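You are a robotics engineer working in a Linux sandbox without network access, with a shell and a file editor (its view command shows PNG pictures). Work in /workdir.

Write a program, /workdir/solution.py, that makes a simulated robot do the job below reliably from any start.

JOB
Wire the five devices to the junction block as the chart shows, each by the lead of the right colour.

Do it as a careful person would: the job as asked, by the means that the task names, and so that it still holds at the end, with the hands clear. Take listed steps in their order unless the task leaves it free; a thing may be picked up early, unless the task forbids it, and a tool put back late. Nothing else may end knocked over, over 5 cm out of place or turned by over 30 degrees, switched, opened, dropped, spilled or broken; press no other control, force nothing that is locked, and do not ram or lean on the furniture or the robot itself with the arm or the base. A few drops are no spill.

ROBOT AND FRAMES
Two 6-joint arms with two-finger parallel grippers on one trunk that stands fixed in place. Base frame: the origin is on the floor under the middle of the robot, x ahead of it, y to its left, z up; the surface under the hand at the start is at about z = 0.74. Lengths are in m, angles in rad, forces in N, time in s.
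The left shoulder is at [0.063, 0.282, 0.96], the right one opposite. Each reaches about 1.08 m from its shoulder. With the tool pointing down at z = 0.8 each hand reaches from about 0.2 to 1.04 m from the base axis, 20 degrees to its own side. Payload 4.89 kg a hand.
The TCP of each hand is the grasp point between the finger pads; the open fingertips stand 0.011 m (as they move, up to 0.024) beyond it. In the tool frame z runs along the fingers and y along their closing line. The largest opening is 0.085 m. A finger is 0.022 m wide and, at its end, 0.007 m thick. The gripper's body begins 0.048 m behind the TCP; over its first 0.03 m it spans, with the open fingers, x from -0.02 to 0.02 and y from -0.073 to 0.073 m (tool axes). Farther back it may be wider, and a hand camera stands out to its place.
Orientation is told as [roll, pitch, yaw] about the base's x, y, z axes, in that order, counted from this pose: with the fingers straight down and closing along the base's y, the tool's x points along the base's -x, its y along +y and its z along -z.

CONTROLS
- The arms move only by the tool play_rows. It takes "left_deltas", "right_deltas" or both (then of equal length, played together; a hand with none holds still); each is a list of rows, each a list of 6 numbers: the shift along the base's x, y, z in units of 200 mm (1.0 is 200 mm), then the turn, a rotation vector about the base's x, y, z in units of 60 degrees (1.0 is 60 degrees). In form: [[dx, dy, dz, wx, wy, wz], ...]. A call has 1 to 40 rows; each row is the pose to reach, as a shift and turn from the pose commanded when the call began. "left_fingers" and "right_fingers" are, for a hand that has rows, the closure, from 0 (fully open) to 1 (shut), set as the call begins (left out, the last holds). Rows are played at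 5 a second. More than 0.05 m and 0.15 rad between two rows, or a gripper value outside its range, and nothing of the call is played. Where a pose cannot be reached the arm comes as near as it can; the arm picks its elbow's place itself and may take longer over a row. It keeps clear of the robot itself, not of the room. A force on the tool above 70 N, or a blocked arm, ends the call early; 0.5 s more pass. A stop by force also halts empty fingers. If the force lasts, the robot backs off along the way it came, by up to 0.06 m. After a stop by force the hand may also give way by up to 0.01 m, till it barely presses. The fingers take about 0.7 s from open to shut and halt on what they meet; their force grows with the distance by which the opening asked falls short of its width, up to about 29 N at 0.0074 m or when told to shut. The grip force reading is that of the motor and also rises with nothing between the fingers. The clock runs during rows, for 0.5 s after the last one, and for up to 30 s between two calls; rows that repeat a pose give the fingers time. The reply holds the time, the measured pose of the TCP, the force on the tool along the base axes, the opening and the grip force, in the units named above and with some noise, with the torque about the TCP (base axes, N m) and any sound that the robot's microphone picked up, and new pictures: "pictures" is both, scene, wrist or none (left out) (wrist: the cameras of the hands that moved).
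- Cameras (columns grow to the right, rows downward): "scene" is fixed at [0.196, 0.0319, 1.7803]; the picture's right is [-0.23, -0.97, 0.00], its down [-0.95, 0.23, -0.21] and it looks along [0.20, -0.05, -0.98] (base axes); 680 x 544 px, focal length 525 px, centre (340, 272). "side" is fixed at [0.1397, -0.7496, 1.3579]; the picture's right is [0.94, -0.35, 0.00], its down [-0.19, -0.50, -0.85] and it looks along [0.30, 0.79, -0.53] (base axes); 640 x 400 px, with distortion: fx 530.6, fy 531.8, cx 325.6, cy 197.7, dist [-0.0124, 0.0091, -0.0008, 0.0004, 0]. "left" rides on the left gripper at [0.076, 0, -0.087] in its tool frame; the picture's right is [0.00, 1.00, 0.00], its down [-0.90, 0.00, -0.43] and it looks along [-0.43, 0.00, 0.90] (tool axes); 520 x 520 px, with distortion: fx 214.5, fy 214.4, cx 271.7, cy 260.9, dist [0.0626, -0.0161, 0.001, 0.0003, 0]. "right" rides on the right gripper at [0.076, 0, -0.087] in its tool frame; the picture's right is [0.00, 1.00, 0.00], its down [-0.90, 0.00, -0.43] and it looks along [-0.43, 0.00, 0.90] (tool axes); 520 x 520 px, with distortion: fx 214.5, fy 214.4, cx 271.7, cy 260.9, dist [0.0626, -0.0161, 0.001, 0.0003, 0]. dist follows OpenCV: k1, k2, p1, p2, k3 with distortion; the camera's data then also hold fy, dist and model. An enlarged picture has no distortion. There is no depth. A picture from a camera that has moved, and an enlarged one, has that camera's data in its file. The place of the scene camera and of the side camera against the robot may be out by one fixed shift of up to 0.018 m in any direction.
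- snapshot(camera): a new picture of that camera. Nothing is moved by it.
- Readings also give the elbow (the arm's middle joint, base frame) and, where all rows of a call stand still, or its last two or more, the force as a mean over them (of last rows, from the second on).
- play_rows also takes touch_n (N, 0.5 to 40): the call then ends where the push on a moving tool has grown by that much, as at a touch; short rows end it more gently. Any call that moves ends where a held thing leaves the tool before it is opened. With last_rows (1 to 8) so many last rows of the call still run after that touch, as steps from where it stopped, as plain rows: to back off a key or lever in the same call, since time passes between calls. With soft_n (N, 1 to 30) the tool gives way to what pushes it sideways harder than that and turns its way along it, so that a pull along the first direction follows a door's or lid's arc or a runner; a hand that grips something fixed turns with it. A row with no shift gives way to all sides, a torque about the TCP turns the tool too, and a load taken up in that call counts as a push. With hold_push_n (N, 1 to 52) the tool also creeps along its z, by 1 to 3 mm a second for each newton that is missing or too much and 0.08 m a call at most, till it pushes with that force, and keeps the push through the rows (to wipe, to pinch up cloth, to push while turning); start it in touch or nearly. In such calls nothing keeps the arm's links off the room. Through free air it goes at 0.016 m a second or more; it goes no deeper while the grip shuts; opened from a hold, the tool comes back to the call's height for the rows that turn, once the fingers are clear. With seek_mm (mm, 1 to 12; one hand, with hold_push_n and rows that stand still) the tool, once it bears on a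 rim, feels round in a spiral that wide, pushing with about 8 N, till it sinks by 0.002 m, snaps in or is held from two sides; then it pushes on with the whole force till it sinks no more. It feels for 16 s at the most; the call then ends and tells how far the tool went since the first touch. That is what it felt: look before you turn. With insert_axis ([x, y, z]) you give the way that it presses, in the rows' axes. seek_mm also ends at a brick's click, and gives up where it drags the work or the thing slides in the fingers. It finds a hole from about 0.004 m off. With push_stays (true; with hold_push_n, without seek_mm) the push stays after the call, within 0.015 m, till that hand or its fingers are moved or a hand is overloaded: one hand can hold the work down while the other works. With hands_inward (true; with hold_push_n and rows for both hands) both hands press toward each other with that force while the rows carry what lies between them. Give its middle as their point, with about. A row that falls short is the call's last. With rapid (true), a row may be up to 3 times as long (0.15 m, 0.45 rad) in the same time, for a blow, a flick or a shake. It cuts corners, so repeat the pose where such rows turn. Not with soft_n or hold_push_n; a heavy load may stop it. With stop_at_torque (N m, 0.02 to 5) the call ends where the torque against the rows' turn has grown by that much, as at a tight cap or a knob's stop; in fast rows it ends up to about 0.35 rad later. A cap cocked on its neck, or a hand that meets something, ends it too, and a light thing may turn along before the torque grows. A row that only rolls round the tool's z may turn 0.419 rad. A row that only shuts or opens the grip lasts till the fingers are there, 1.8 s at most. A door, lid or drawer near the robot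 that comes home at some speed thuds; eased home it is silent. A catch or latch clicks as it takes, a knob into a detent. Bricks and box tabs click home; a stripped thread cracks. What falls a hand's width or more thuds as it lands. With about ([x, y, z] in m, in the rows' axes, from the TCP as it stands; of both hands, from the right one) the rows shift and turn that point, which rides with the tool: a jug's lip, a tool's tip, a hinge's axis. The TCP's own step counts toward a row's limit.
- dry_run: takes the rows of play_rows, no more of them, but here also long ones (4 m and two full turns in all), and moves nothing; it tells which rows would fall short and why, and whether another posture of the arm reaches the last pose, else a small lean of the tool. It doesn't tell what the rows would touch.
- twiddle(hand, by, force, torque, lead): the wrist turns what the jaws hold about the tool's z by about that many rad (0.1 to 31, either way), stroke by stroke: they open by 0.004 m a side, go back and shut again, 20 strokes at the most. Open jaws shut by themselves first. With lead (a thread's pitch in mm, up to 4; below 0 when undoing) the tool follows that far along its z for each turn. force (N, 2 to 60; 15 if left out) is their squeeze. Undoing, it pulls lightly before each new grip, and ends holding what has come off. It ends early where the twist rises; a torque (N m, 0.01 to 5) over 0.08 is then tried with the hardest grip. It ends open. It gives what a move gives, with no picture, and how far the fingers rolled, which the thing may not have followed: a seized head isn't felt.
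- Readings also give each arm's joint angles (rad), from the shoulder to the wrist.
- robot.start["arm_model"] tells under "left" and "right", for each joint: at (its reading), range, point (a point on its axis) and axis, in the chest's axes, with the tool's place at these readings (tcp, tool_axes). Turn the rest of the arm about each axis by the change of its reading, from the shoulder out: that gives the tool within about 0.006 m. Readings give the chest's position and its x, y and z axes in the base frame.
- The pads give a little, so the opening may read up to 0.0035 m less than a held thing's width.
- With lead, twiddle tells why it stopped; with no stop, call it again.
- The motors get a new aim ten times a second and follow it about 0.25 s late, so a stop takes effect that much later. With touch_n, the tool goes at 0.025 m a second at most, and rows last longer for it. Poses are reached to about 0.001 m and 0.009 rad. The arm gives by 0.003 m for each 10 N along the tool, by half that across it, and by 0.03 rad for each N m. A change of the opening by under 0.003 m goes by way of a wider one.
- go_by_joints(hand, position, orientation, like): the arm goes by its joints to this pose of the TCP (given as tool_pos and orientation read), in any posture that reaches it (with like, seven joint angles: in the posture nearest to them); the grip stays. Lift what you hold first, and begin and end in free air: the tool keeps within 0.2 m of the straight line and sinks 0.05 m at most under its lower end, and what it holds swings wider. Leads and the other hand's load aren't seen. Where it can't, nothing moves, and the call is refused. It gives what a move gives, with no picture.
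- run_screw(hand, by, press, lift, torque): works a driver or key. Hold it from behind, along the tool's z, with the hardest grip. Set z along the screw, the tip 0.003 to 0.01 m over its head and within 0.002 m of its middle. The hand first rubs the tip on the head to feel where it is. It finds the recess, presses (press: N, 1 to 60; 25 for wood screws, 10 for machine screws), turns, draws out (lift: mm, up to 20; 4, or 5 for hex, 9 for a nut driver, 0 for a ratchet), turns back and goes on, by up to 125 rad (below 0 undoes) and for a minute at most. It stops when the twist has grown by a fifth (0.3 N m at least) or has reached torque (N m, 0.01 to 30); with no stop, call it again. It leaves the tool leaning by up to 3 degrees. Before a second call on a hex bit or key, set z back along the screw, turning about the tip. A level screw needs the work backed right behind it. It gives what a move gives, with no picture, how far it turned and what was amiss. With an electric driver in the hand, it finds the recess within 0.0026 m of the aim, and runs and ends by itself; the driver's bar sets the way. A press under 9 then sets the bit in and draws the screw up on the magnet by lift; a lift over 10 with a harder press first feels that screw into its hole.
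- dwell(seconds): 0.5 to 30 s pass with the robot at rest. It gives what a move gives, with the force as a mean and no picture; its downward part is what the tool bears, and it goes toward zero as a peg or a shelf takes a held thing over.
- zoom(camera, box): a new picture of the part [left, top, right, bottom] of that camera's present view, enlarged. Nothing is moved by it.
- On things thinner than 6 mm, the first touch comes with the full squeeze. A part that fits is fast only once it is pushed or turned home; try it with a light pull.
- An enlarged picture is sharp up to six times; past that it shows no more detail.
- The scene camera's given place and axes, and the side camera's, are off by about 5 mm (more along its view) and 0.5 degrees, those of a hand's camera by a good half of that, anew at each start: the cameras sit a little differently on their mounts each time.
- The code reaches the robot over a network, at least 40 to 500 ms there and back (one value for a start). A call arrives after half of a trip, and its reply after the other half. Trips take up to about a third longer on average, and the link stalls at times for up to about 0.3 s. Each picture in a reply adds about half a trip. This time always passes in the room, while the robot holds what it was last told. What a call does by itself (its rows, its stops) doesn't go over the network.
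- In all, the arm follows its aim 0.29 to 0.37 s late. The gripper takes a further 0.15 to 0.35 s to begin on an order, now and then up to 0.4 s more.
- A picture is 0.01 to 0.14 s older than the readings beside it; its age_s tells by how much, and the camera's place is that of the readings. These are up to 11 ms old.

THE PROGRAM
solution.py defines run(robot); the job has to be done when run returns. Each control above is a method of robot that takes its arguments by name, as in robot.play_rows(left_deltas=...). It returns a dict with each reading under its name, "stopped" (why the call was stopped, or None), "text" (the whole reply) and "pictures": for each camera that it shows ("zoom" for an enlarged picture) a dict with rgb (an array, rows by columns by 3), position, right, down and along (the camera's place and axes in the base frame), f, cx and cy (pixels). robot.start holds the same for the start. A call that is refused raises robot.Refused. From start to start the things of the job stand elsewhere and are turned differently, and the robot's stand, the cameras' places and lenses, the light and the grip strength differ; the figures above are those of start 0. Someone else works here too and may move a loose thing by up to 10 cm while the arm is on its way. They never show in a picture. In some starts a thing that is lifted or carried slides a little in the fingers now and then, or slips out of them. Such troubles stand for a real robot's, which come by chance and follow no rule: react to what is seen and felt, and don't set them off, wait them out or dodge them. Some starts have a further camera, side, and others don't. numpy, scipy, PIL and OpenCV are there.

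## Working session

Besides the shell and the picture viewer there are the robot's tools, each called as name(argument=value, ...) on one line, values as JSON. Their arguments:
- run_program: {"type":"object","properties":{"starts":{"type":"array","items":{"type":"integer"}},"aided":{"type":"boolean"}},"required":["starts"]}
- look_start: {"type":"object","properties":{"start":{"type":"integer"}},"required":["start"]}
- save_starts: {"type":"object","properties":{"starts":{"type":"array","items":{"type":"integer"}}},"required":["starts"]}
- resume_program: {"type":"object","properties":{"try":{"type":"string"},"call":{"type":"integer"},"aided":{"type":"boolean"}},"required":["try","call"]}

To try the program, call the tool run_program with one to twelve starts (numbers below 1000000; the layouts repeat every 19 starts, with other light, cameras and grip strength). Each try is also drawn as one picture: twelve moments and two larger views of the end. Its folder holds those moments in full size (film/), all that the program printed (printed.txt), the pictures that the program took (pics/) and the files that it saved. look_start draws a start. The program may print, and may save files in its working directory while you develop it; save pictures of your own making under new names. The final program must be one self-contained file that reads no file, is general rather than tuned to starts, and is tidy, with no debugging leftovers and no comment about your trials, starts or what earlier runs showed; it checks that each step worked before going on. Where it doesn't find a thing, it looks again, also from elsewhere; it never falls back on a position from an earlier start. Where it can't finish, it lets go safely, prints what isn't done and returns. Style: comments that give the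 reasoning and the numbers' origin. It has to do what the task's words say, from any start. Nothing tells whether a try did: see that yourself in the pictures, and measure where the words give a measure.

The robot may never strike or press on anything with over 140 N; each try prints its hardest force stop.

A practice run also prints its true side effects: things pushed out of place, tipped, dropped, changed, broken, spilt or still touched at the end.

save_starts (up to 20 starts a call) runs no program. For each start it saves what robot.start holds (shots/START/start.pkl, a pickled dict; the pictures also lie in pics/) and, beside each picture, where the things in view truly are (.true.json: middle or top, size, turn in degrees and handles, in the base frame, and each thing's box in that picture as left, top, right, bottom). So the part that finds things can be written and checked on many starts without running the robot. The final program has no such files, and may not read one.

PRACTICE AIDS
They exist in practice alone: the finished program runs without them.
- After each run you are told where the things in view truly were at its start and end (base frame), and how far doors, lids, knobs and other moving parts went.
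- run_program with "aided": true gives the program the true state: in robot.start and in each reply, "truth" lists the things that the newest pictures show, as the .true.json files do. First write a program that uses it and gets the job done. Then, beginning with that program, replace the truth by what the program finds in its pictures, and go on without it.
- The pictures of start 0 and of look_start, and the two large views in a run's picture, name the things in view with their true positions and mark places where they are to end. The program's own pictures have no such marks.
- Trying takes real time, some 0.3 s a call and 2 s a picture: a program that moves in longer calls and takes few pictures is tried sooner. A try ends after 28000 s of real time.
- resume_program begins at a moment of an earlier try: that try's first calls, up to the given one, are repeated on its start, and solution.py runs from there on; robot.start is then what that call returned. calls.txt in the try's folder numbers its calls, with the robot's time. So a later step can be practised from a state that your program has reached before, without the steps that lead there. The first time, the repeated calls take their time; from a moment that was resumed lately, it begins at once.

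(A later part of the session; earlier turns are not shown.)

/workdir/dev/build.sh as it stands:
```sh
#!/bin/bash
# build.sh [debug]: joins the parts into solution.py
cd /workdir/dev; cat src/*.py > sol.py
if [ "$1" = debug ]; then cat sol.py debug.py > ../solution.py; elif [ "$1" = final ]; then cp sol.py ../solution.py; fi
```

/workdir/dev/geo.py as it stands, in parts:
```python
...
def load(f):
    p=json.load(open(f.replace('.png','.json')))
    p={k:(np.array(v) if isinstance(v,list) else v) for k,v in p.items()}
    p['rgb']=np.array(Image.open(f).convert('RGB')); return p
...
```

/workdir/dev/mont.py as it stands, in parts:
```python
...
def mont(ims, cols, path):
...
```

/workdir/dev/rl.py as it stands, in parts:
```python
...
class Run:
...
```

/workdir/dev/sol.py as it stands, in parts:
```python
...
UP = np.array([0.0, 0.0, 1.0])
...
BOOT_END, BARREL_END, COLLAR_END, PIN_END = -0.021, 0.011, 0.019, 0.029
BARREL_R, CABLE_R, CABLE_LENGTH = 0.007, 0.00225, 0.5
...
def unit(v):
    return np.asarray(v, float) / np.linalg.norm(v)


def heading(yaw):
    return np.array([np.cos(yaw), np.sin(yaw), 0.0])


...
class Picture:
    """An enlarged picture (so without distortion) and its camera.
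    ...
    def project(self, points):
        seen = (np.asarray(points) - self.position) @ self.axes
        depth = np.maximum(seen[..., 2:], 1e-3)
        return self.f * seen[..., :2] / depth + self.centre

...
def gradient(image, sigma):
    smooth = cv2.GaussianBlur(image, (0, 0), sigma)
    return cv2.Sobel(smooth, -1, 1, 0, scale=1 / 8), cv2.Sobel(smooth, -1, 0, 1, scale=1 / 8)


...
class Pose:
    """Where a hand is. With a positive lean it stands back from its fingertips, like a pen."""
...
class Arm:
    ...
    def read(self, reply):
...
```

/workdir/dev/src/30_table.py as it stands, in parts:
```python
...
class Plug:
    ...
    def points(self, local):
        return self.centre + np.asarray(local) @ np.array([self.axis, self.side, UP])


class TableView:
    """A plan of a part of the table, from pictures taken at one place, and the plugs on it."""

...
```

View /workdir/v/a.png

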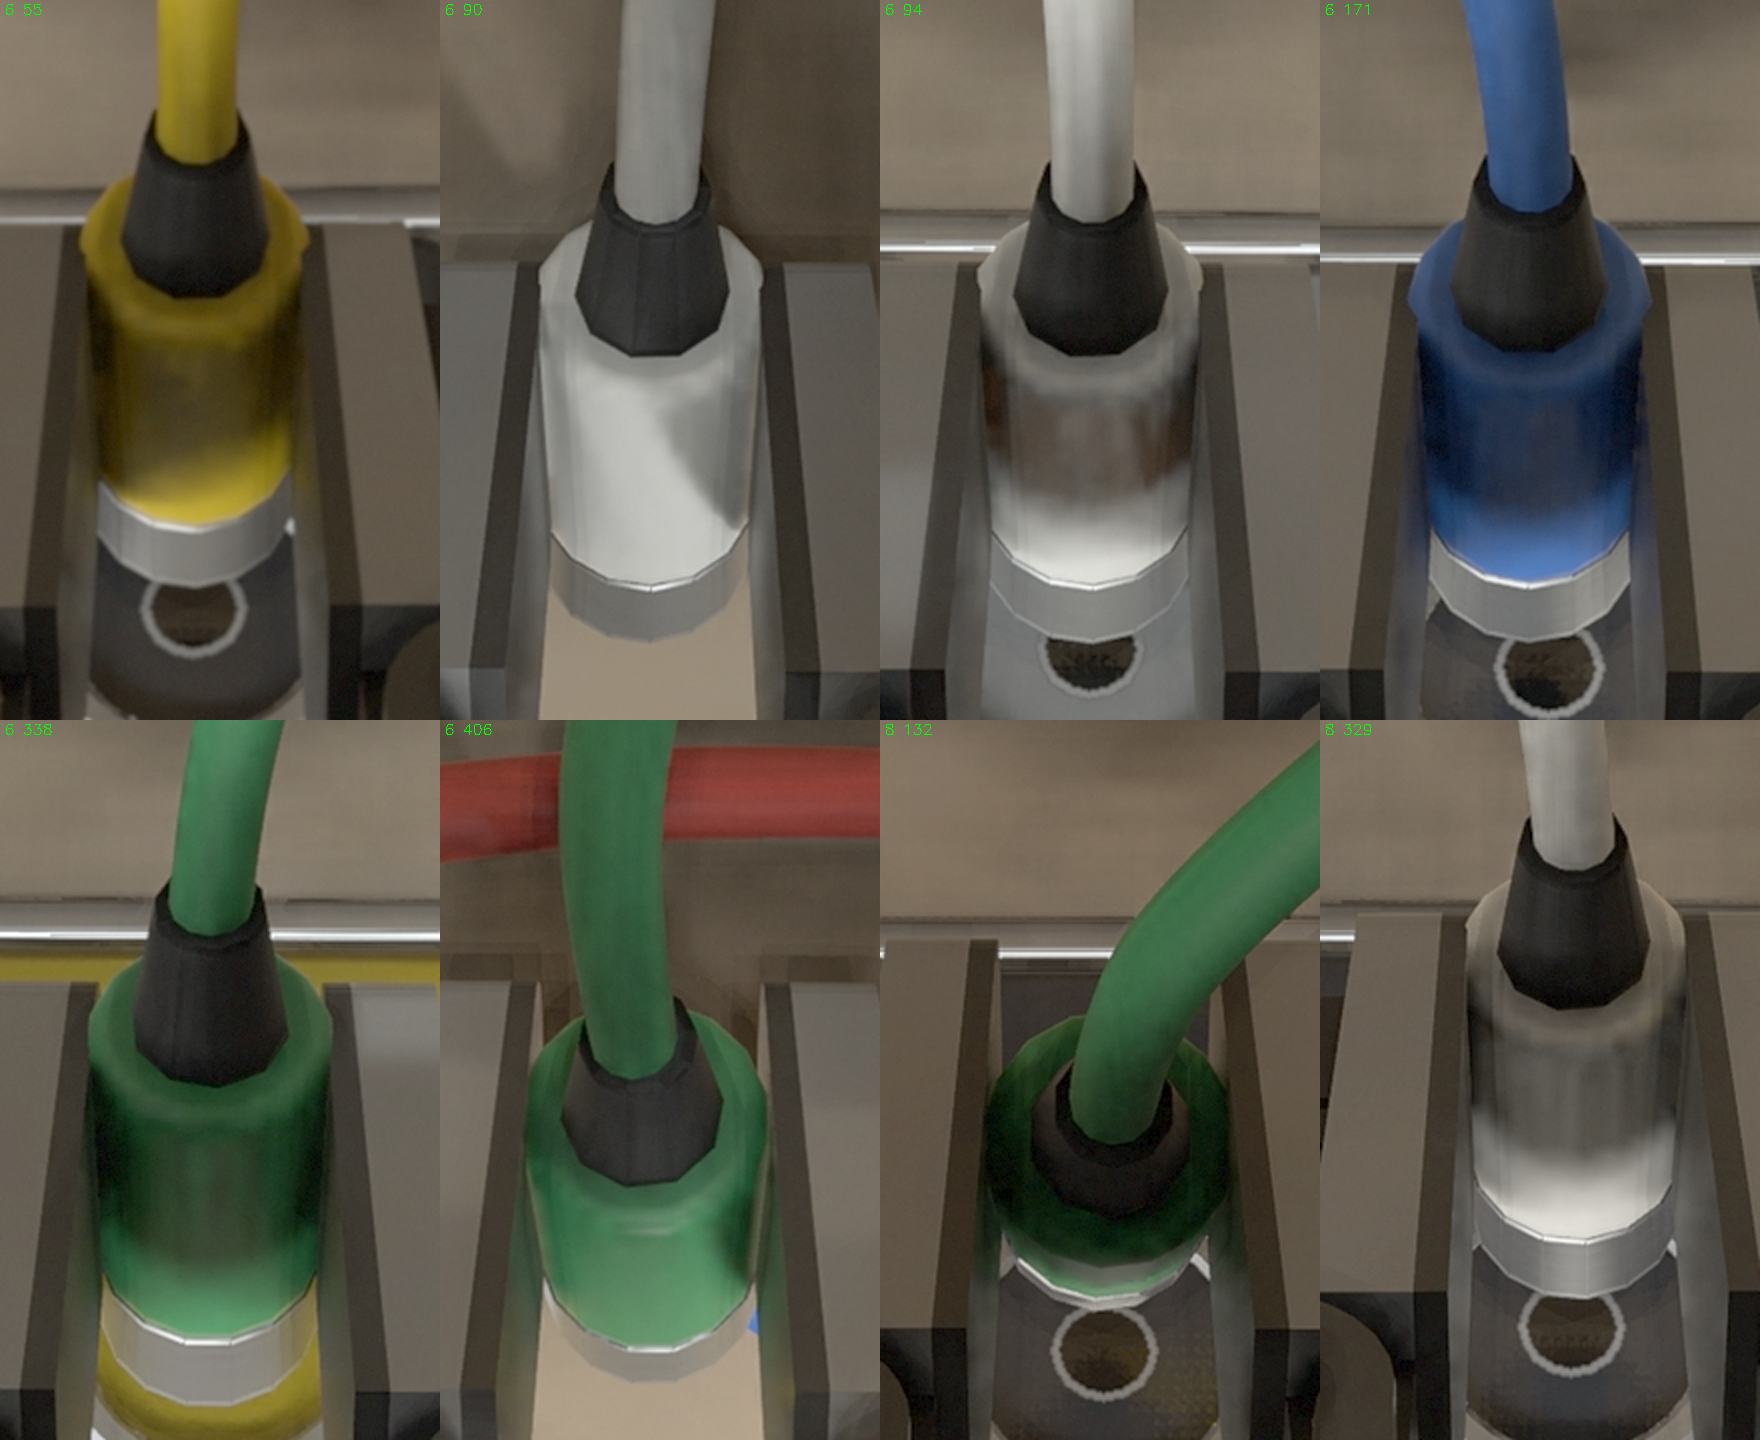

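```bash
cd /workdir/dev; cat > t_lab.py <<'E'
from rl import *
R=Run('013_start6');ims=[]
for z in R.z[:10]:
    ims.append(np.asarray(load(z['file'])['rgb']))
ims.append(np.asarray(load(R.dir+'/pics/000_left.png')['rgb']))
ims.append(np.asarray(load(R.dir+'/pics/000_right.png')['rgb']))
mont([np.ascontiguousarray(cv2.resize(i,(450,450),interpolation=cv2.INTER_AREA)[::-1,::-1]) for i in ims],4,'../v/a.png')
E
python t_lab.py; python - <<'E'
import json,glob
for s in range(19):
    for f in glob.glob(f'/workdir/shots/{s}/pics/*scene.true.json')+glob.glob(f'/workdir/shots/{s}/*scene.true.json'):
        T=json.load(open(f));T=T if isinstance(T,list) else T.get('things',T)
        print(s,[{k:v for k,v in t.items() if k not in('box','name')} for t in T if 'chart' in t['name']])
E
```

```text
0 [{'centre': [0.838, 0.008, 0.873], 'size': [0.42, 0.193, 0.265], 'yaw': -90.0, 'tilt': 0, 'foot_top_z': [0.74, 1.005]}]
1 [{'centre': [0.785, -0.106, 0.873], 'size': [0.42, 0.193, 0.265], 'yaw': -92.0, 'tilt': 0, 'foot_top_z': [0.74, 1.005]}]
2 [{'centre': [0.786, -0.007, 0.873], 'size': [0.42, 0.193, 0.265], 'yaw': -87.0, 'tilt': 0, 'foot_top_z': [0.74, 1.005]}]
3 [{'centre': [0.765, 0.039, 0.873], 'size': [0.42, 0.193, 0.265], 'yaw': -93.0, 'tilt': 0, 'foot_top_z': [0.74, 1.005]}]
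4 [{'centre': [0.77, -0.038, 0.873], 'size': [0.42, 0.193, 0.265], 'yaw': -86.0, 'tilt': 0, 'foot_top_z': [0.74, 1.005]}]
5 [{'centre': [0.783, -0.036, 0.873], 'size': [0.42, 0.193, 0.265], 'yaw': -81.0, 'tilt': 0, 'foot_top_z': [0.74, 1.005]}]
6 [{'centre': [0.86, -0.009, 0.873], 'size': [0.42, 0.193, 0.265], 'yaw': -92.0, 'tilt': 0, 'foot_top_z': [0.74, 1.005]}]
7 []
8 [{'centre': [0.758, 0.031, 0.873], 'size': [0.42, 0.193, 0.265], 'yaw': -89.0, 'tilt': 0, 'foot_top_z': [0.74, 1.005]}]
9 [{'centre': [0.86, -0.111, 0.873], 'size': [0.42, 0.193, 0.265], 'yaw': -90.0, 'tilt': 0, 'foot_top_z': [0.74, 1.005]}]
10 [{'centre': [0.885, 0.145, 0.873], 'size': [0.42, 0.193, 0.265], 'yaw': -93.0, 'tilt': 0, 'foot_top_z': [0.74, 1.005]}]
11 [{'centre': [0.763, -0.026, 0.873], 'size': [0.42, 0.193, 0.265], 'yaw': -90.0, 'tilt': 0, 'foot_top_z': [0.74, 1.005]}]
12 [{'centre': [0.828, 0.097, 0.873], 'size': [0.42, 0.193, 0.265], 'yaw': -91.0, 'tilt': 0, 'foot_top_z': [0.74, 1.005]}]
13 [{'centre': [0.82, -0.207, 0.873], 'size': [0.42, 0.193, 0.265], 'yaw': -95.0, 'tilt': 0, 'foot_top_z': [0.74, 1.005]}]
14 [{'centre': [0.767, -0.09, 0.873], 'size': [0.42, 0.193, 0.265], 'yaw': -87.0, 'tilt': 0, 'foot_top_z': [0.74, 1.005]}]
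15 [{'centre': [0.79, -0.004, 0.873], 'size': [0.42, 0.193, 0.265], 'yaw': -92.0, 'tilt': 0, 'foot_top_z': [0.74, 1.005]}]
16 [{'centre': [0.848, -0.077, 0.873], 'size': [0.42, 0.193, 0.265], 'yaw': -86.0, 'tilt': 0, 'foot_top_z': [0.74, 1.005]}]
17 [{'centre': [0.774, -0.095, 0.873], 'size': [0.42, 0.193, 0.265], 'yaw': -85.0, 'tilt': 0, 'foot_top_z': [0.74, 1.005]}]
18 [{'centre': [0.806, -0.049, 0.873], 'size': [0.42, 0.193, 0.265], 'yaw': -89.0, 'tilt': 0, 'foot_top_z': [0.74, 1.005]}]
```

View /workdir/v/a.png

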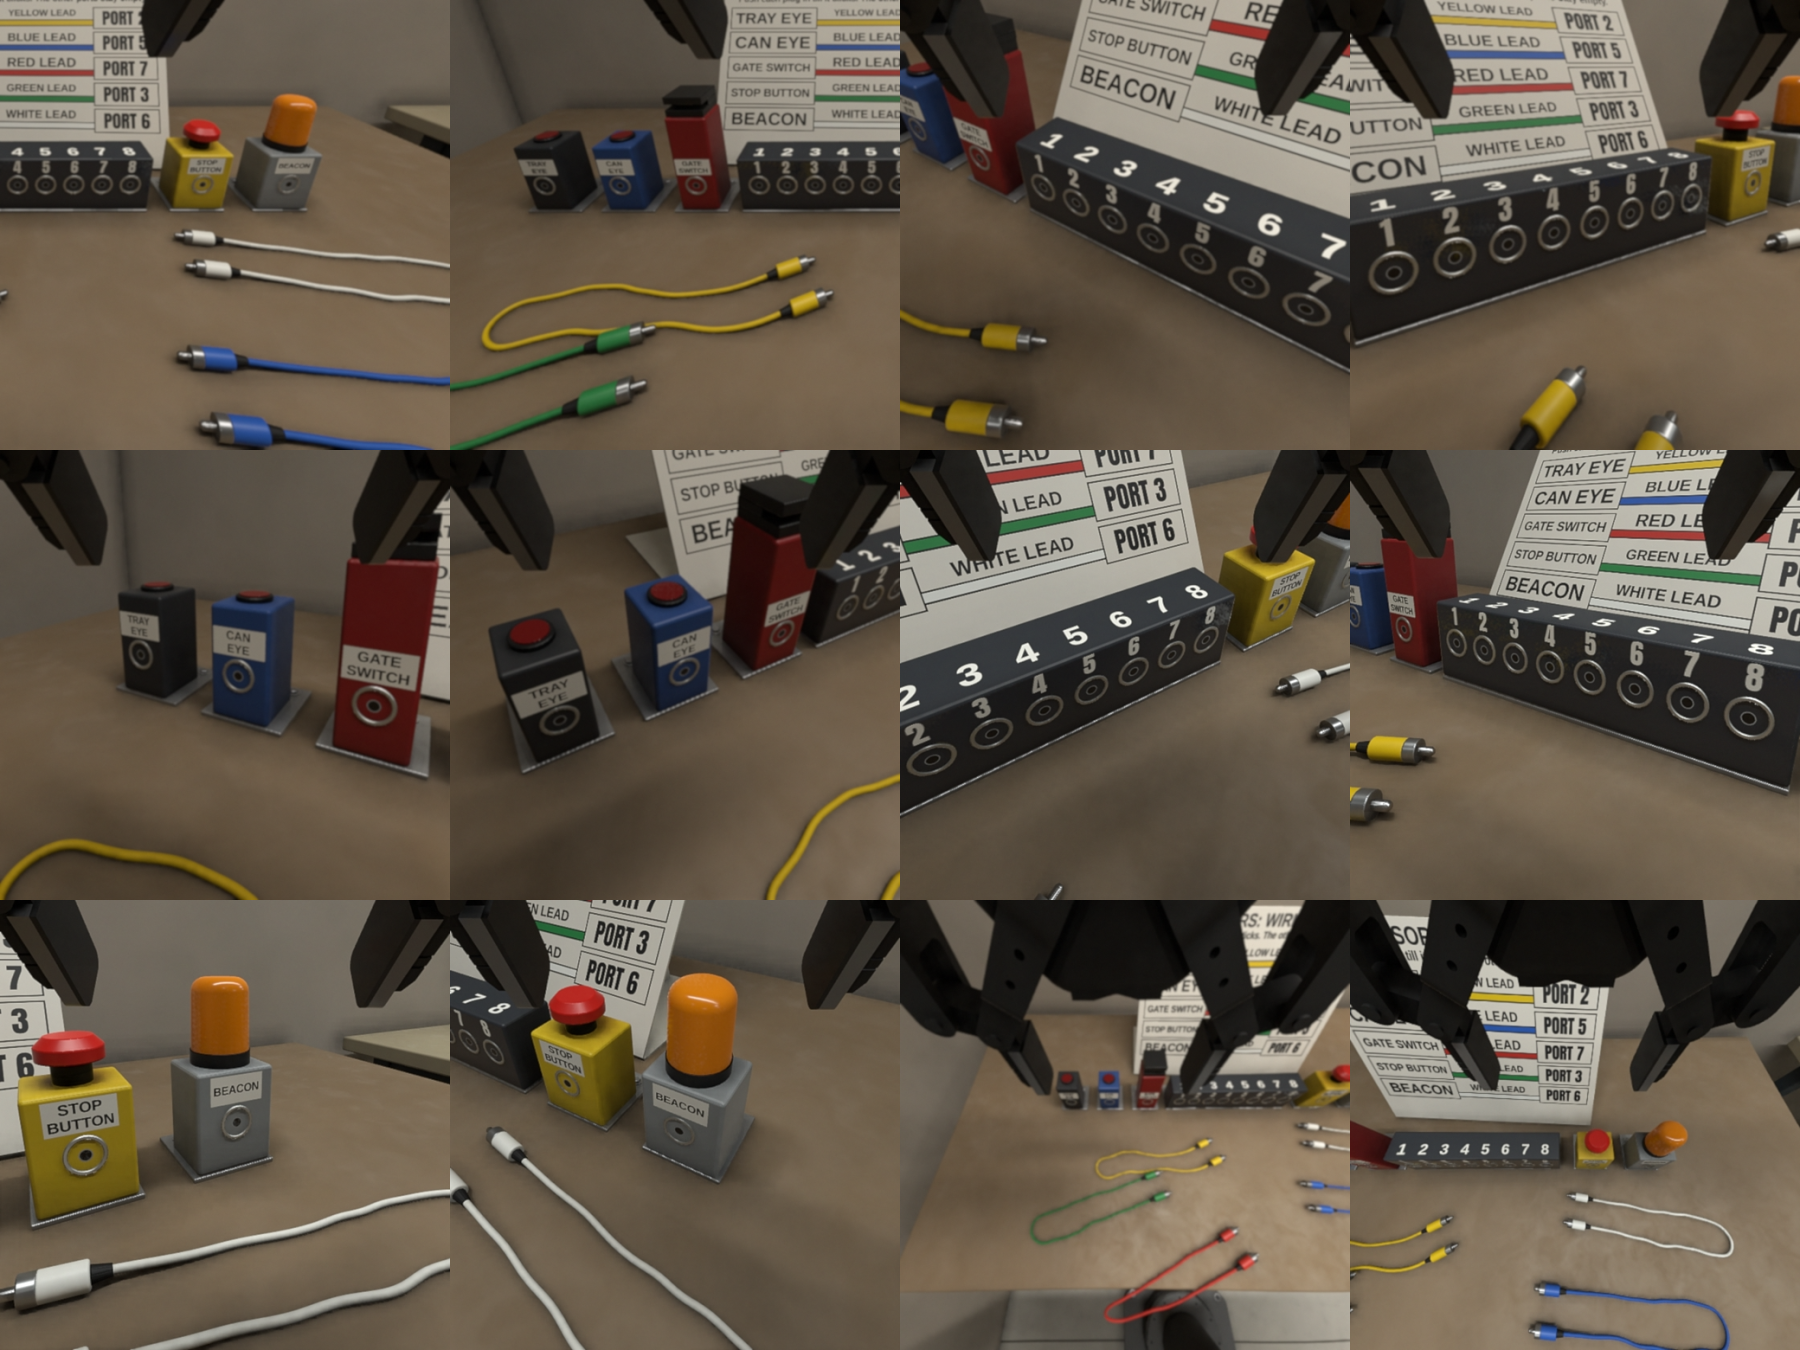

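```bash
cd /workdir/dev; cat > t_hand4.py <<'E'
from rl import *
import pickle
D=[]
for name in ['011_start6']+[f'013_start{s}' for s in (0,1,2,3,6,8)]:
    R=Run(name)
    zs=[z for z in R.z if z['size']==105]
    for j,z in enumerate(zs):
        h=z['kw']['camera']
        prev=[e for e in R.log[:z['n']] if e[1]=='play_rows'][-1][3]
        r,p,y=prev[h+'_orientation'];pose=sol.Pose(prev[h+'_tool_pos'],y,-p,r)
        pl=[t for t in z['r']['truth'] if 'plug' in t['name']]
        if not pl: continue
        t=min(pl,key=lambda t:np.linalg.norm(np.array(t['centre'])-pose.position))
        if np.linalg.norm(np.array(t['centre'])-pose.position)>0.04: continue
        D.append(dict(name=name,n=z['n'],file=z['file'],mount=R.mounts[h],pose=pose.values,t=t,width=prev[h+'_grip_width'],ready=j%2))
print(len(D));pickle.dump(D,open('hand.pkl','wb'))
# overlay of the model at the truth
ims=[]
for d in D[1::14][:8]:
    P=sol.Picture(load(d['file']),d['mount']);pose=sol.Pose(d['pose'][:3],*d['pose'][3:])
    pit=np.radians(d['t']['tilt']-90);ax=sol.heading(pose.yaw)*np.cos(pit)+sol.UP*np.sin(pit);side=np.cross(sol.UP,sol.heading(pose.yaw));up=np.cross(ax,side)
    c=np.array(d['t']['centre'])-0.004*ax
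    im=cv2.resize((255*(P.rgb/255)**0.6).astype(np.uint8),None,fx=2,fy=2)
    ph=np.linspace(0,2*np.pi,40)[:,None]
    for s,r in ((-.021,.00225),(-.011,.0045),(-.011,.007),(.011,.007),(.019,.00725)):
        for q in P.project(c+s*ax+r*(np.cos(ph)*up+np.sin(ph)*side)): cv2.circle(im,tuple((2*q+.5).astype(int)),1,(255,0,255),-1)
    ims.append(np.ascontiguousarray(im[240:900,320:720]))
mont(ims,4,'../v/a.png')
E
python t_hand4.py
```

```text
150
```

View /workdir/v/a.png

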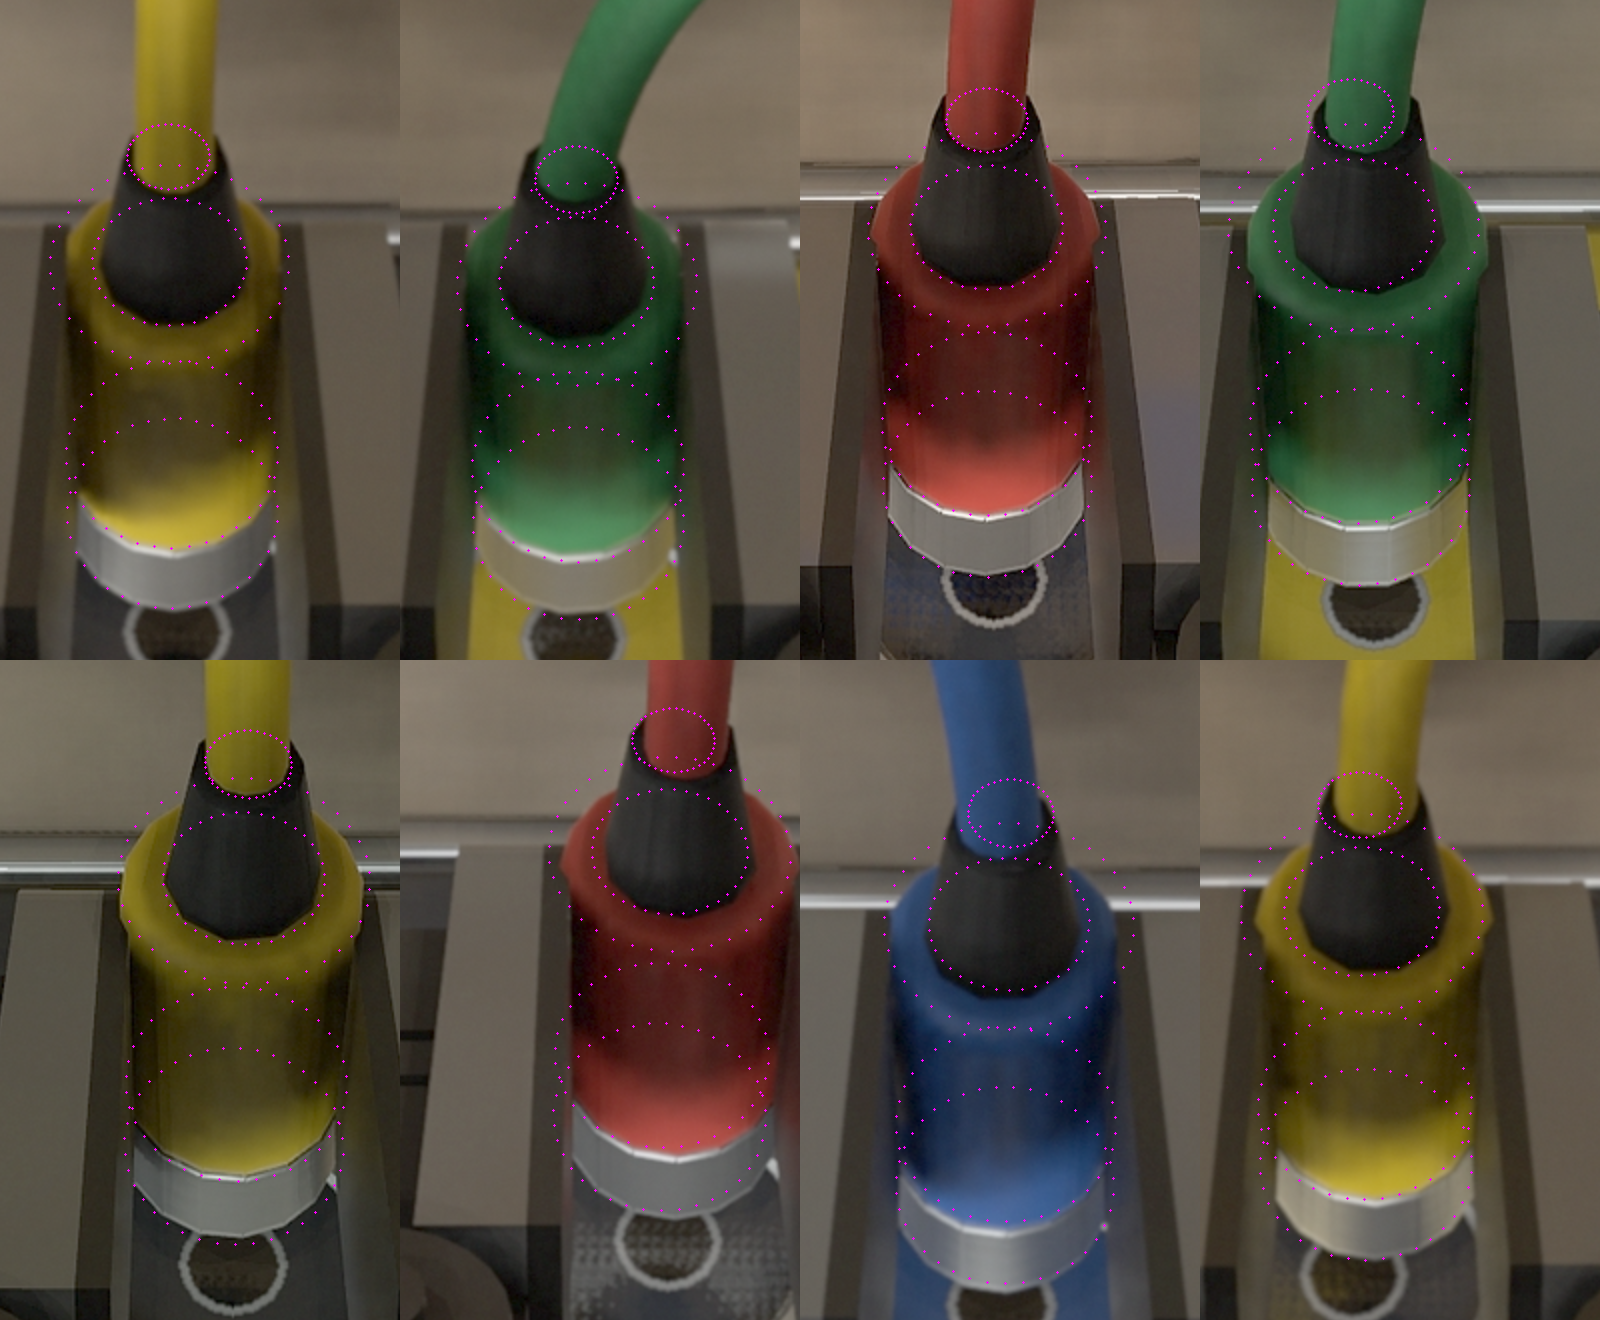

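```bash
cd /workdir/dev; cat > src/35_close.py <<'E'

# ------------------------------------------------------------------ a plug from close behind

def plug_edges():
    """Short pieces of the edges that a plug shows from behind and above, in its own axes."""
    def spot(s, radius, angle):
        return s, radius * np.sin(angle), radius * np.cos(angle)

    arcs = ((BOOT_END, CABLE_R, 1.2, 6), (-BARREL_END, 0.0044, 1.7, 14),
            (BARREL_END, BARREL_R, 1.1, 14), (COLLAR_END, 0.00725, 1.0, 10))
    pieces = [(spot(s, radius, angle), spot(s, radius, angle + 0.01))
              for s, radius, reach, count in arcs for angle in np.linspace(-reach, reach, count)]
    pieces += [[spot(BOOT_END + 0.01 * share, 0.0028 + 0.0016 * share, angle) for share in (t, t + 0.01)]
               for angle in (-1.8, 1.8) for t in np.linspace(0.1, 0.8, 7)]     # the boot's sides
    return np.array(pieces)


class CloseLook:
    """Fits a plug's edges to an enlarged picture. As with the rings, only their direction counts."""

    EDGES = plug_edges()

    def __init__(self, picture, centre, yaw):
        self.picture, self.plug = picture, Plug(None, centre, yaw)
        self.res = np.linalg.norm(centre - picture.position) / picture.f

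    def field(self, blur):
        gx, gy = gradient(np.log(self.picture.rgb + 12), max(0.7, blur / self.res))
        along, across = (gx * gx - gy * gy).sum(-1), (2 * gx * gy).sum(-1)
        strength = np.hypot(along, across) + (0.08 * self.res / blur) ** 2
        return (along + 1j * across) / strength

    def scores(self, field, tries):
        """For each row of tries (shift along, aside and up; pitch, pin up): about 1 for a perfect fit."""
        cos, sin = (f(tries[:, 3, None, None]) for f in (np.cos, np.sin))
        s, t, up = np.moveaxis(self.EDGES, -1, 0)
        local = np.stack([s * cos - up * sin, t + 0 * cos, s * sin + up * cos], -1) + tries[:, None, None, :3]
        pixels = self.picture.project(self.plug.points(local))
        runs = (pixels[:, :, 1] - pixels[:, :, 0]) @ [1, 1j]
        seen = ndimage.map_coordinates(field, np.moveaxis(pixels[:, :, 0], -1, 0)[::-1], order=1)
        return -(seen * np.conj(runs) / runs).real.mean(1)

    def held(self):
        """The plug between the pads: the middle of its barrel, its pitch, and the fit's score.

        The pitch shows in how short the plug looks. The distance from the camera shows only in its
        width, so that is kept near to what was expected.
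        """
        ray = unit(self.plug.local(self.picture.position) * [1, 0, 1])
        ways = np.array([[ray[2], 0, -ray[0], 0], [0, 1, 0, 0], [*ray, 0], [0, 0, 0, 1]])
        tries = np.stack(np.meshgrid(np.arange(-0.009, 0.009, 0.0004), np.linspace(-0.001, 0.001, 5),
                                     (-0.003, 0, 0.003), np.arange(-0.5, 0.4, 0.025)), -1).reshape(-1, 4)
        first = tries[self.scores(self.field(0.0004), tries @ ways).argmax()]
        field, scale = self.field(0.0002), np.array([0.0003, 0.0003, 0.002, 0.02])

        def misfit(values):
            return PRIOR * (values[2] * scale[2]) ** 2 - self.scores(field, (values * scale @ ways)[None])[0]

        fit = minimize(misfit, first / scale, method="Nelder-Mead",
                       options={"initial_simplex": first / scale + np.eye(5, 4), "xatol": 0.02})
        best = fit.x * scale @ ways
        return self.plug.points(best[:3]), best[3], -fit.fun
PRIOR=1000
E
python - <<'E'
import re
p='/workdir/dev/src/30_table.py';s=open(p).read()
s=s.replace('''        return self.centre + np.asarray(local) @ np.array([self.axis, self.side, UP])
''','''        return self.centre + np.asarray(local) @ np.array([self.axis, self.side, UP])

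    def local(self, points):
        return (np.asarray(points) - self.centre) @ np.array([self.axis, self.side, UP]).T
''')
open(p,'w').write(s)
E
./build.sh; cat > t_hand5.py <<'E'
from rl import *
import time
D=pickle.load(open('hand.pkl','rb'));E=[];t0=time.time()
if len(sys.argv)>1: sol.PRIOR=float(sys.argv[1])
for d in D:
    P=sol.Picture(load(d['file']),d['mount']);pose=sol.Pose(d['pose'][:3],*d['pose'][3:])
    hd=sol.heading(pose.yaw);pit=np.radians(d['t']['tilt']-90);ax=hd*np.cos(pit)+sol.UP*np.sin(pit)
    c=np.array(d['t']['centre'])-0.004*ax
    nom=pose.position+0.0067*hd-0.020*sol.UP
    ce,pe,sc=sol.CloseLook(P,nom,pose.yaw).held()
    L=sol.Plug(None,c,pose.yaw)
    e=np.r_[1000*L.local(ce),np.degrees(pe-pit),1000*L.local(nom),np.degrees(pit),sc];E.append(e)
    if sc<0.7 or abs(e[3])>2.5 or abs(e[2])>1.2 or abs(e[7])>3: print(d['name'],d['n'],d['t']['name'][:3],np.round(e,2))
E=np.array(E);print(np.median(E,0),1.48*np.median(abs(E-np.median(E,0)),0),E.std(0),(time.time()-t0)/len(D))
E
python t_hand5.py
```

```text
011_start6 63 yel [ 0.76 -0.33 -1.33  0.37 -0.41 -0.43  0.37  1.    0.83]
011_start6 163 whi [ 1.92 -0.16  1.47 12.93  0.6  -0.5  -0.63  1.    0.7 ]
011_start6 217 gre [-0.69 -0.95 -0.68  0.03 -1.11 -0.18 -1.4   0.    0.62]
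011_start6 221 gre [ 0.88 -0.21  1.65  9.52 -1.1  -0.45 -1.    0.    0.68]
013_start0 52 blu [ 2.04 -0.12 -2.18  0.67 -0.12 -0.01  0.34  2.    0.81]
013_start0 56 blu [ 0.57  0.45 -1.3  -0.31  0.2   0.38 -0.26  2.    0.84]
013_start0 75 blu [-0.23  0.84 -1.4  -0.59 -1.4   0.5   0.17  1.    0.85]
013_start0 131 whi [ 1.11 -0.28 -1.56 -0.22 -0.13 -0.26  0.27  1.    0.79]
013_start0 135 whi [ 1.04  0.28 -1.42  0.03 -0.2   0.18 -0.23  1.    0.82]
013_start0 150 whi [ 1.11 -0.32 -1.68 -0.43  0.06 -0.47  0.37  1.    0.78]
013_start0 170 gre [-1.48 -0.93  1.29  0.01  0.29  0.    0.57  1.    0.74]
013_start0 333 gre [ 0.42  1.38 -1.13 -0.38  0.64  0.04 -0.23  1.    0.67]
013_start0 337 gre [ 1.48  0.39 -1.56  0.79  0.8   0.28 -0.1   0.    0.75]
013_start0 353 yel [  1.54  -0.45   4.29 -27.73   1.23   0.1   -0.23   1.     0.45]
013_start1 63 whi [-0.19  1.2   1.45 -0.8  -0.28 -0.06  1.07  1.    0.81]
013_start1 67 whi [ 0.32  0.91  1.77 -0.06  0.3   0.22  1.47  1.    0.81]
013_start1 82 whi [-0.39  1.99  1.62  0.53  0.02  0.19  1.7   0.    0.8 ]
013_start1 86 whi [-0.3   0.83  1.41  0.2  -0.1   0.02  1.8   0.    0.87]
013_start1 102 gre [ 0.43  2.06 -0.12 -1.08  2.34 -0.08  0.01  3.    0.7 ]
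013_start1 106 gre [ 3.42  0.71 -1.33  0.26  2.7  -0.3   0.94  2.    0.83]
013_start1 121 gre [  5.35   1.5    8.19 -12.28   0.55   0.45   1.17   1.     0.27]
013_start1 162 blu [ 0.58  1.53  1.8  -0.37  0.48  0.1   1.23 -1.    0.75]
013_start1 220 red [-3.25  0.96  3.31 -1.4  -0.68  0.14  1.5   0.    0.25]
013_start1 292 yel [ -4.6    0.76  -4.89 -30.38   2.2    0.07   0.87   1.     0.52]
013_start1 307 yel [ 1.68  2.21 -1.03 -0.5   0.67  0.25 -0.21 -3.    0.82]
013_start1 311 yel [ 2.8   1.42 -0.55  0.    1.29  0.5   0.29 -3.    0.91]
013_start2 55 yel [ 2.56 -0.05 -1.93  0.19  1.2  -0.52  0.87  1.    0.87]
013_start2 419 whi [-1.13  1.45  1.29 -0.87 -0.2   0.2   1.77  1.    0.81]
013_start3 36 yel [ 0.97 -1.63  1.5  -0.86  2.66 -0.54  0.87  1.    0.8 ]
013_start3 308 gre [ 0.9  -0.49  1.27  0.47  0.4   0.08  0.65 -5.    0.67]
013_start3 312 gre [-0.42 -0.29  1.07 -0.45 -0.61  0.32  0.92 -4.    0.73]
013_start3 327 gre [ 0.72 -0.49  1.88  0.14  1.92  0.04  1.63 -1.    0.7 ]
013_start3 346 red [-0.04 -0.52  2.13 -0.29  1.3   0.16  1.43 -1.    0.8 ]
013_start3 384 red [ 0.53 -0.67  0.24 -0.04  0.81 -0.11 -0.55 -5.    0.79]
013_start3 388 red [ 1.73 -0.32  0.61  0.09  1.38  0.    0.35 -5.    0.86]
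013_start6 147 gre [ -8.91   3.29  -0.92 -26.74 -10.12   2.27   2.8    0.     0.37]
013_start6 151 gre [-10.08   3.1   -0.06 -26.21 -10.31   2.02   2.54   2.     0.41]
013_start6 167 blu [-1.86  1.07  1.52 -0.46 -0.11  0.31 -0.13  1.    0.82]
013_start6 205 red [ 0.63  0.01  1.27  0.32  1.8   0.39 -0.33  1.    0.74]
013_start6 295 gre [-1.13  0.1   0.5  -0.47 -0.9   0.2   0.4   0.    0.68]
013_start6 299 gre [-0.38 -0.29  2.99  8.41 -1.4  -0.46  0.6   0.    0.64]
013_start6 334 gre [ 1.74  0.4   0.3   0.67  0.47  0.02 -2.45  5.    0.74]
013_start6 338 gre [ 4.54 -0.09  2.39 15.44  1.68 -0.3  -1.75  5.    0.79]
013_start6 353 gre [-0.3  -0.56  1.64 -1.05 -0.31 -0.36 -2.59 -7.    0.69]
013_start6 357 gre [-0.62 -0.    1.11 -0.06 -0.44  0.3  -3.16 -8.    0.76]
013_start6 372 gre [-1.04 -0.41  1.84  0.01  0.48 -0.24 -1.75 -5.    0.77]
013_start6 376 gre [-0.28 -0.21  1.41 -0.09  1.08 -0.25 -2.05 -5.    0.74]
013_start6 406 gre [ -1.26   0.15   1.72   0.04   0.52  -0.1   -4.49 -10.     0.66]
013_start6 410 gre [-0.6  -0.38  1.73  0.52  1.35  0.58 -4.93 -9.    0.66]
013_start8 109 gre [ 0.24 -1.73  1.82  1.28 -1.41 -0.76  2.93 -1.    0.4 ]
013_start8 113 gre [ 1.05 -0.64  0.78  2.26 -0.62 -0.64  3.45 -5.    0.62]
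013_start8 128 gre [ -0.76  -0.46   1.69   0.52   1.96  -0.03  -6.9  -22.     0.58]
013_start8 132 gre [  0.91   0.08  -1.12   0.56   1.04  -0.52  -7.83 -21.     0.59]
013_start8 259 gre [ -2.19  -0.42   1.32   0.11   1.67   0.04  -6.46 -23.     0.57]
013_start8 263 gre [  1.5    0.51  -1.83  -1.07   1.01   0.4   -6.2  -22.     0.58]
013_start8 306 whi [-0.95  0.47  0.99 -0.46  0.73  0.49  2.87  1.    0.66]
013_start8 391 gre [ 1.77  0.11 -0.19  0.27  1.5   0.53 -0.13  1.    0.66]
[ 0.5469  0.1084  0.2099 -0.0208  0.4663  0.0371  0.5698  1.      0.8087] [1.3711 0.8319 1.1306 0.5207 1.1431 0.3686 0.888  0.     0.0683] [1.776  0.8452 1.3171 5.0439 1.7165 0.4194 1.6675 4.1447 0.1155] 1.3955171378453572
```

```bash
cd /workdir/dev; python rl.py 013_start1 1 2 3 4 5 6 7 8 9 10 11 12 13 14 15; grep -E "plug|shift|no |gone" ../runs/013_start1/printed.txt | cut -c1-200 | head -32
```

```text
yellow plug [0.5326 0.1064 0.7477] -1.55 to 0 room 0.0 crowding 0.0
   shift yellow traced 101 pinch 51 0 [0.5028 0.3559 0.7666 0.4284 0.12   0.    ] way [0.425  0.1206 0.9673 0.4284 0.12   0.    ] [0.4029 0.3001 0.7746 0.4284 0.12   0.    ]
yellow plug [0.51   0.0541 0.7477] -1.27 to 0 room 0.002 crowding 0.01
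   shift yellow traced 100 pinch 7 0 [ 0.494   0.1065  0.7666 -1.1816  0.12    0.    ] way [ 0.4166  0.0831  0.8112 -1.1816  0.12    0.    ] [ 0.4166  0.0831  0.7746 -1.1816  0.12    0.    ]
white plug [ 0.4912 -0.1099  0.7477] 0.92 to 12 room 0.026 crowding 0.0
white plug [ 0.4496 -0.0947  0.7477] 0.94 to 8 room 0.045 crowding 0.0
green plug [0.3862 0.1342 0.7477] -1.22 to 5 room 0.045 crowding 0.0
green plug [ 0.3359 -0.0506  0.7477] -2.1 to 11 room 0.045 crowding 0.0
blue plug [ 0.3601 -0.1034  0.7477] 1.84 to 7 room 0.045 crowding 2.0
   shift blue traced 101 pinch 9 3.1 [ 0.3773 -0.1681  0.7666 -1.3052  0.12    0.    ] way [ 0.3761 -0.2543  0.8193 -1.8052  0.12    0.    ] [ 0.3761 -0.2543  0.7746 -1.8052  0.12    0.    ]
blue plug [ 0.4011 -0.1812  0.7477] 1.31 to 7 room 0.045 crowding 0.0
blue plug [ 0.2235 -0.0836  0.7477] 2.5 to 1 room 0.045 crowding 0.02
red plug [0.2663 0.0457 0.7477] -1.74 to 2 room 0.045 crowding 2.0
   shift red traced 99 pinch 5 3.1 [0.2741 0.0921 0.7666 1.4044 0.12   0.    ] way [0.3286 0.0578 0.8034 1.6544 0.12   0.    ] [0.3286 0.0578 0.7746 1.6544 0.12   0.    ]
red plug [ 0.2763 -0.0396  0.7477] -1.72 to 2 room 0.045 crowding 0.0
red plug [ 0.2525 -0.0063  0.7477] -1.76 to 9 room 0.045 crowding 0.0
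yellow plug [0.5086 0.053  0.7477] -1.26 to 0 room 0.003 crowding 0.0
   shift yellow traced 100 pinch 7 0 [ 0.4939  0.1059  0.7666 -1.1749  0.12    0.    ] way [ 0.3783  0.3036  0.8111 -1.1749  0.12    0.    ] [ 0.3783  0.3036  0.7746 -1.1749  0.12    0.    ]
yellow plug [ 0.5227 -0.0284  0.7477] -1.0 to 0 room 0.0 crowding 0.27
   shift yellow traced 85 pinch 15 0 [ 0.4739  0.0528  0.7666 -1.1783  0.12    0.    ] way [ 0.4328  0.1367  0.8432 -1.4283  0.12    0.    ] [ 0.4254  0.1614  0.7746 -1.4283  0.12    0.    ]
yellow plug [ 0.4261 -0.0077  0.7477] -1.37 to 0 room 0.036 crowding 0.02
yellow plug [0.3539 0.2229 0.7477] -1.63 to 4 room 0.045 crowding 0.0
```

View /workdir/v/a.png

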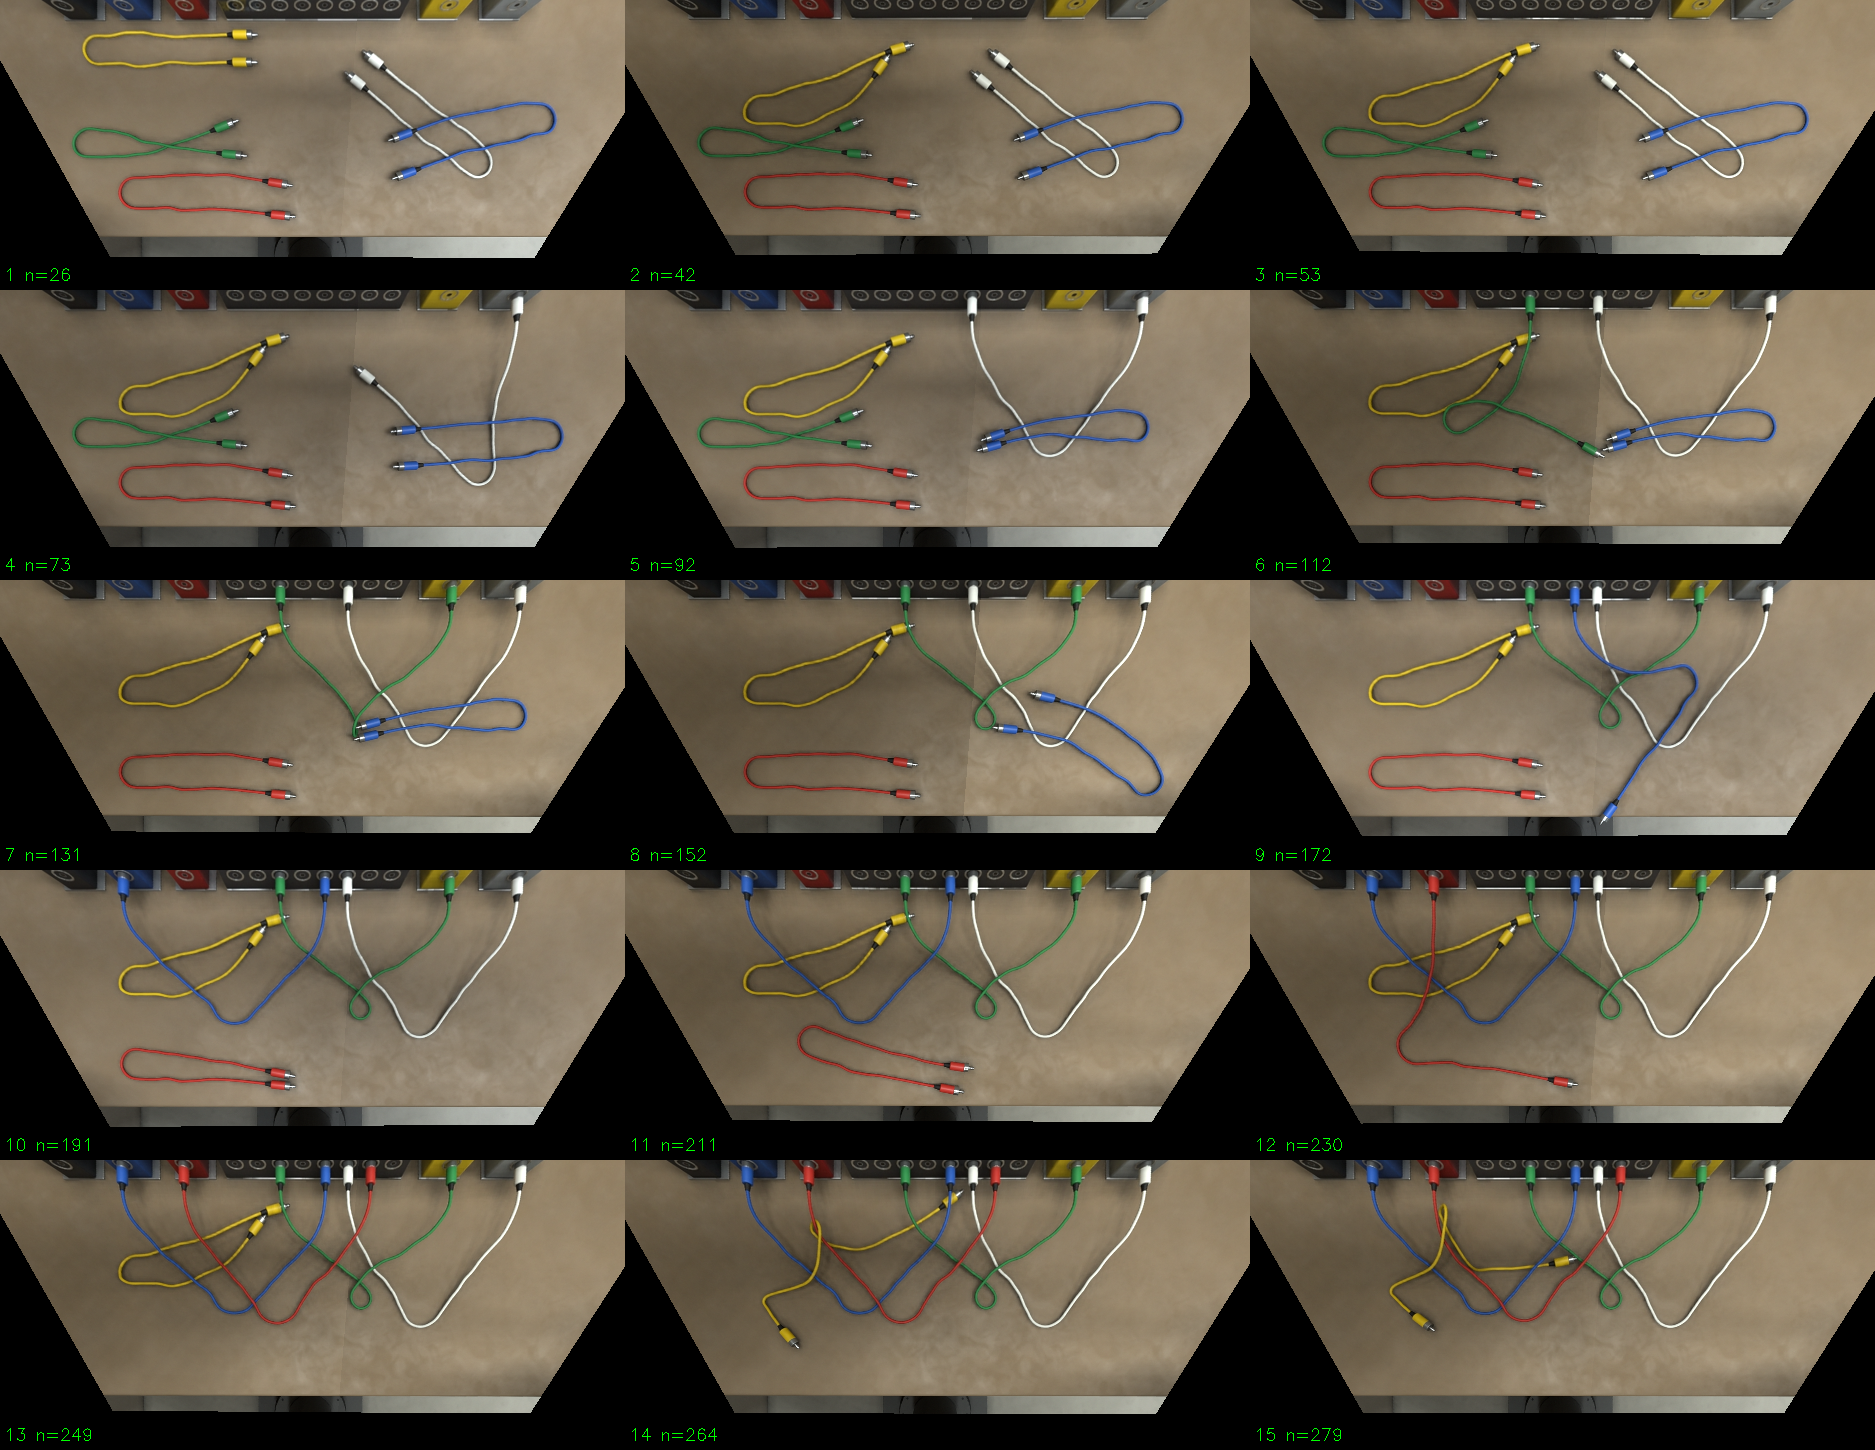

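```bash
cd /workdir/dev; cat > t_half.py <<'E'
from rl import *
for name in ['011_start6']+[f'013_start{s}' for s in (0,1,2,3,6,8)]:
    R=Run(name);last={}
    for z in R.z:
        if z['size']!=280: continue
        for t in z['r'].get('truth',[]):
            if 'plug' in t['name'] and t['centre'][2]>0.765:
                k=np.linalg.norm(R.row.sockets-t['centre'],axis=1).argmin()
                d=np.round(1000*(R.row.local(np.array(t['centre']))-R.row.local(R.row.sockets[k]))+[15,0,0]).astype(int)
                key=(t['name'],k);v=(tuple(d.tolist()),t['tilt'])
                if key not in last or abs(np.subtract(last[key][0],v[0])).max()>1:
                    if abs(d).max()>1 or key in last: print(name,z['n'],t['name'],k,v)
                    last[key]=v
E
python t_half.py
```

```text
011_start6 87 yellow plug 4 ((-2, 1, 0), 90)
013_start0 363 blue plug 7 ((-1, 2, 0), 90)
013_start1 172 blue plug 7 ((1, -1, -2), 91)
013_start1 249 red plug 9 ((0, 0, -2), 91)
013_start2 249 red plug 2 ((-3, 1, -1), 90)
013_start2 429 red plug 9 ((0, -2, -1), 91)
013_start3 104 white plug 8 ((0, 1, -2), 92)
013_start6 196 white plug 12 ((-1, 2, -1), 91)
013_start6 235 red plug 9 ((-2, 0, 0), 91)
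013_start6 250 yellow plug 4 ((-3, 1, 0), 91)
013_start6 250 blue plug 1 ((-4, 0, -1), 92)
013_start6 286 yellow plug 4 ((-3, -1, -1), 91)
013_start6 382 green plug 11 ((-3, 0, 1), 88)
013_start6 416 green plug 11 ((-6, 1, -1), 92)
013_start6 450 green plug 11 ((0, -1, 0), 91)
013_start8 173 blue plug 7 ((-2, -2, 0), 90)
013_start8 269 green plug 5 ((-7, 2, -2), 96)
013_start8 401 green plug 5 ((1, 0, 0), 91)
```

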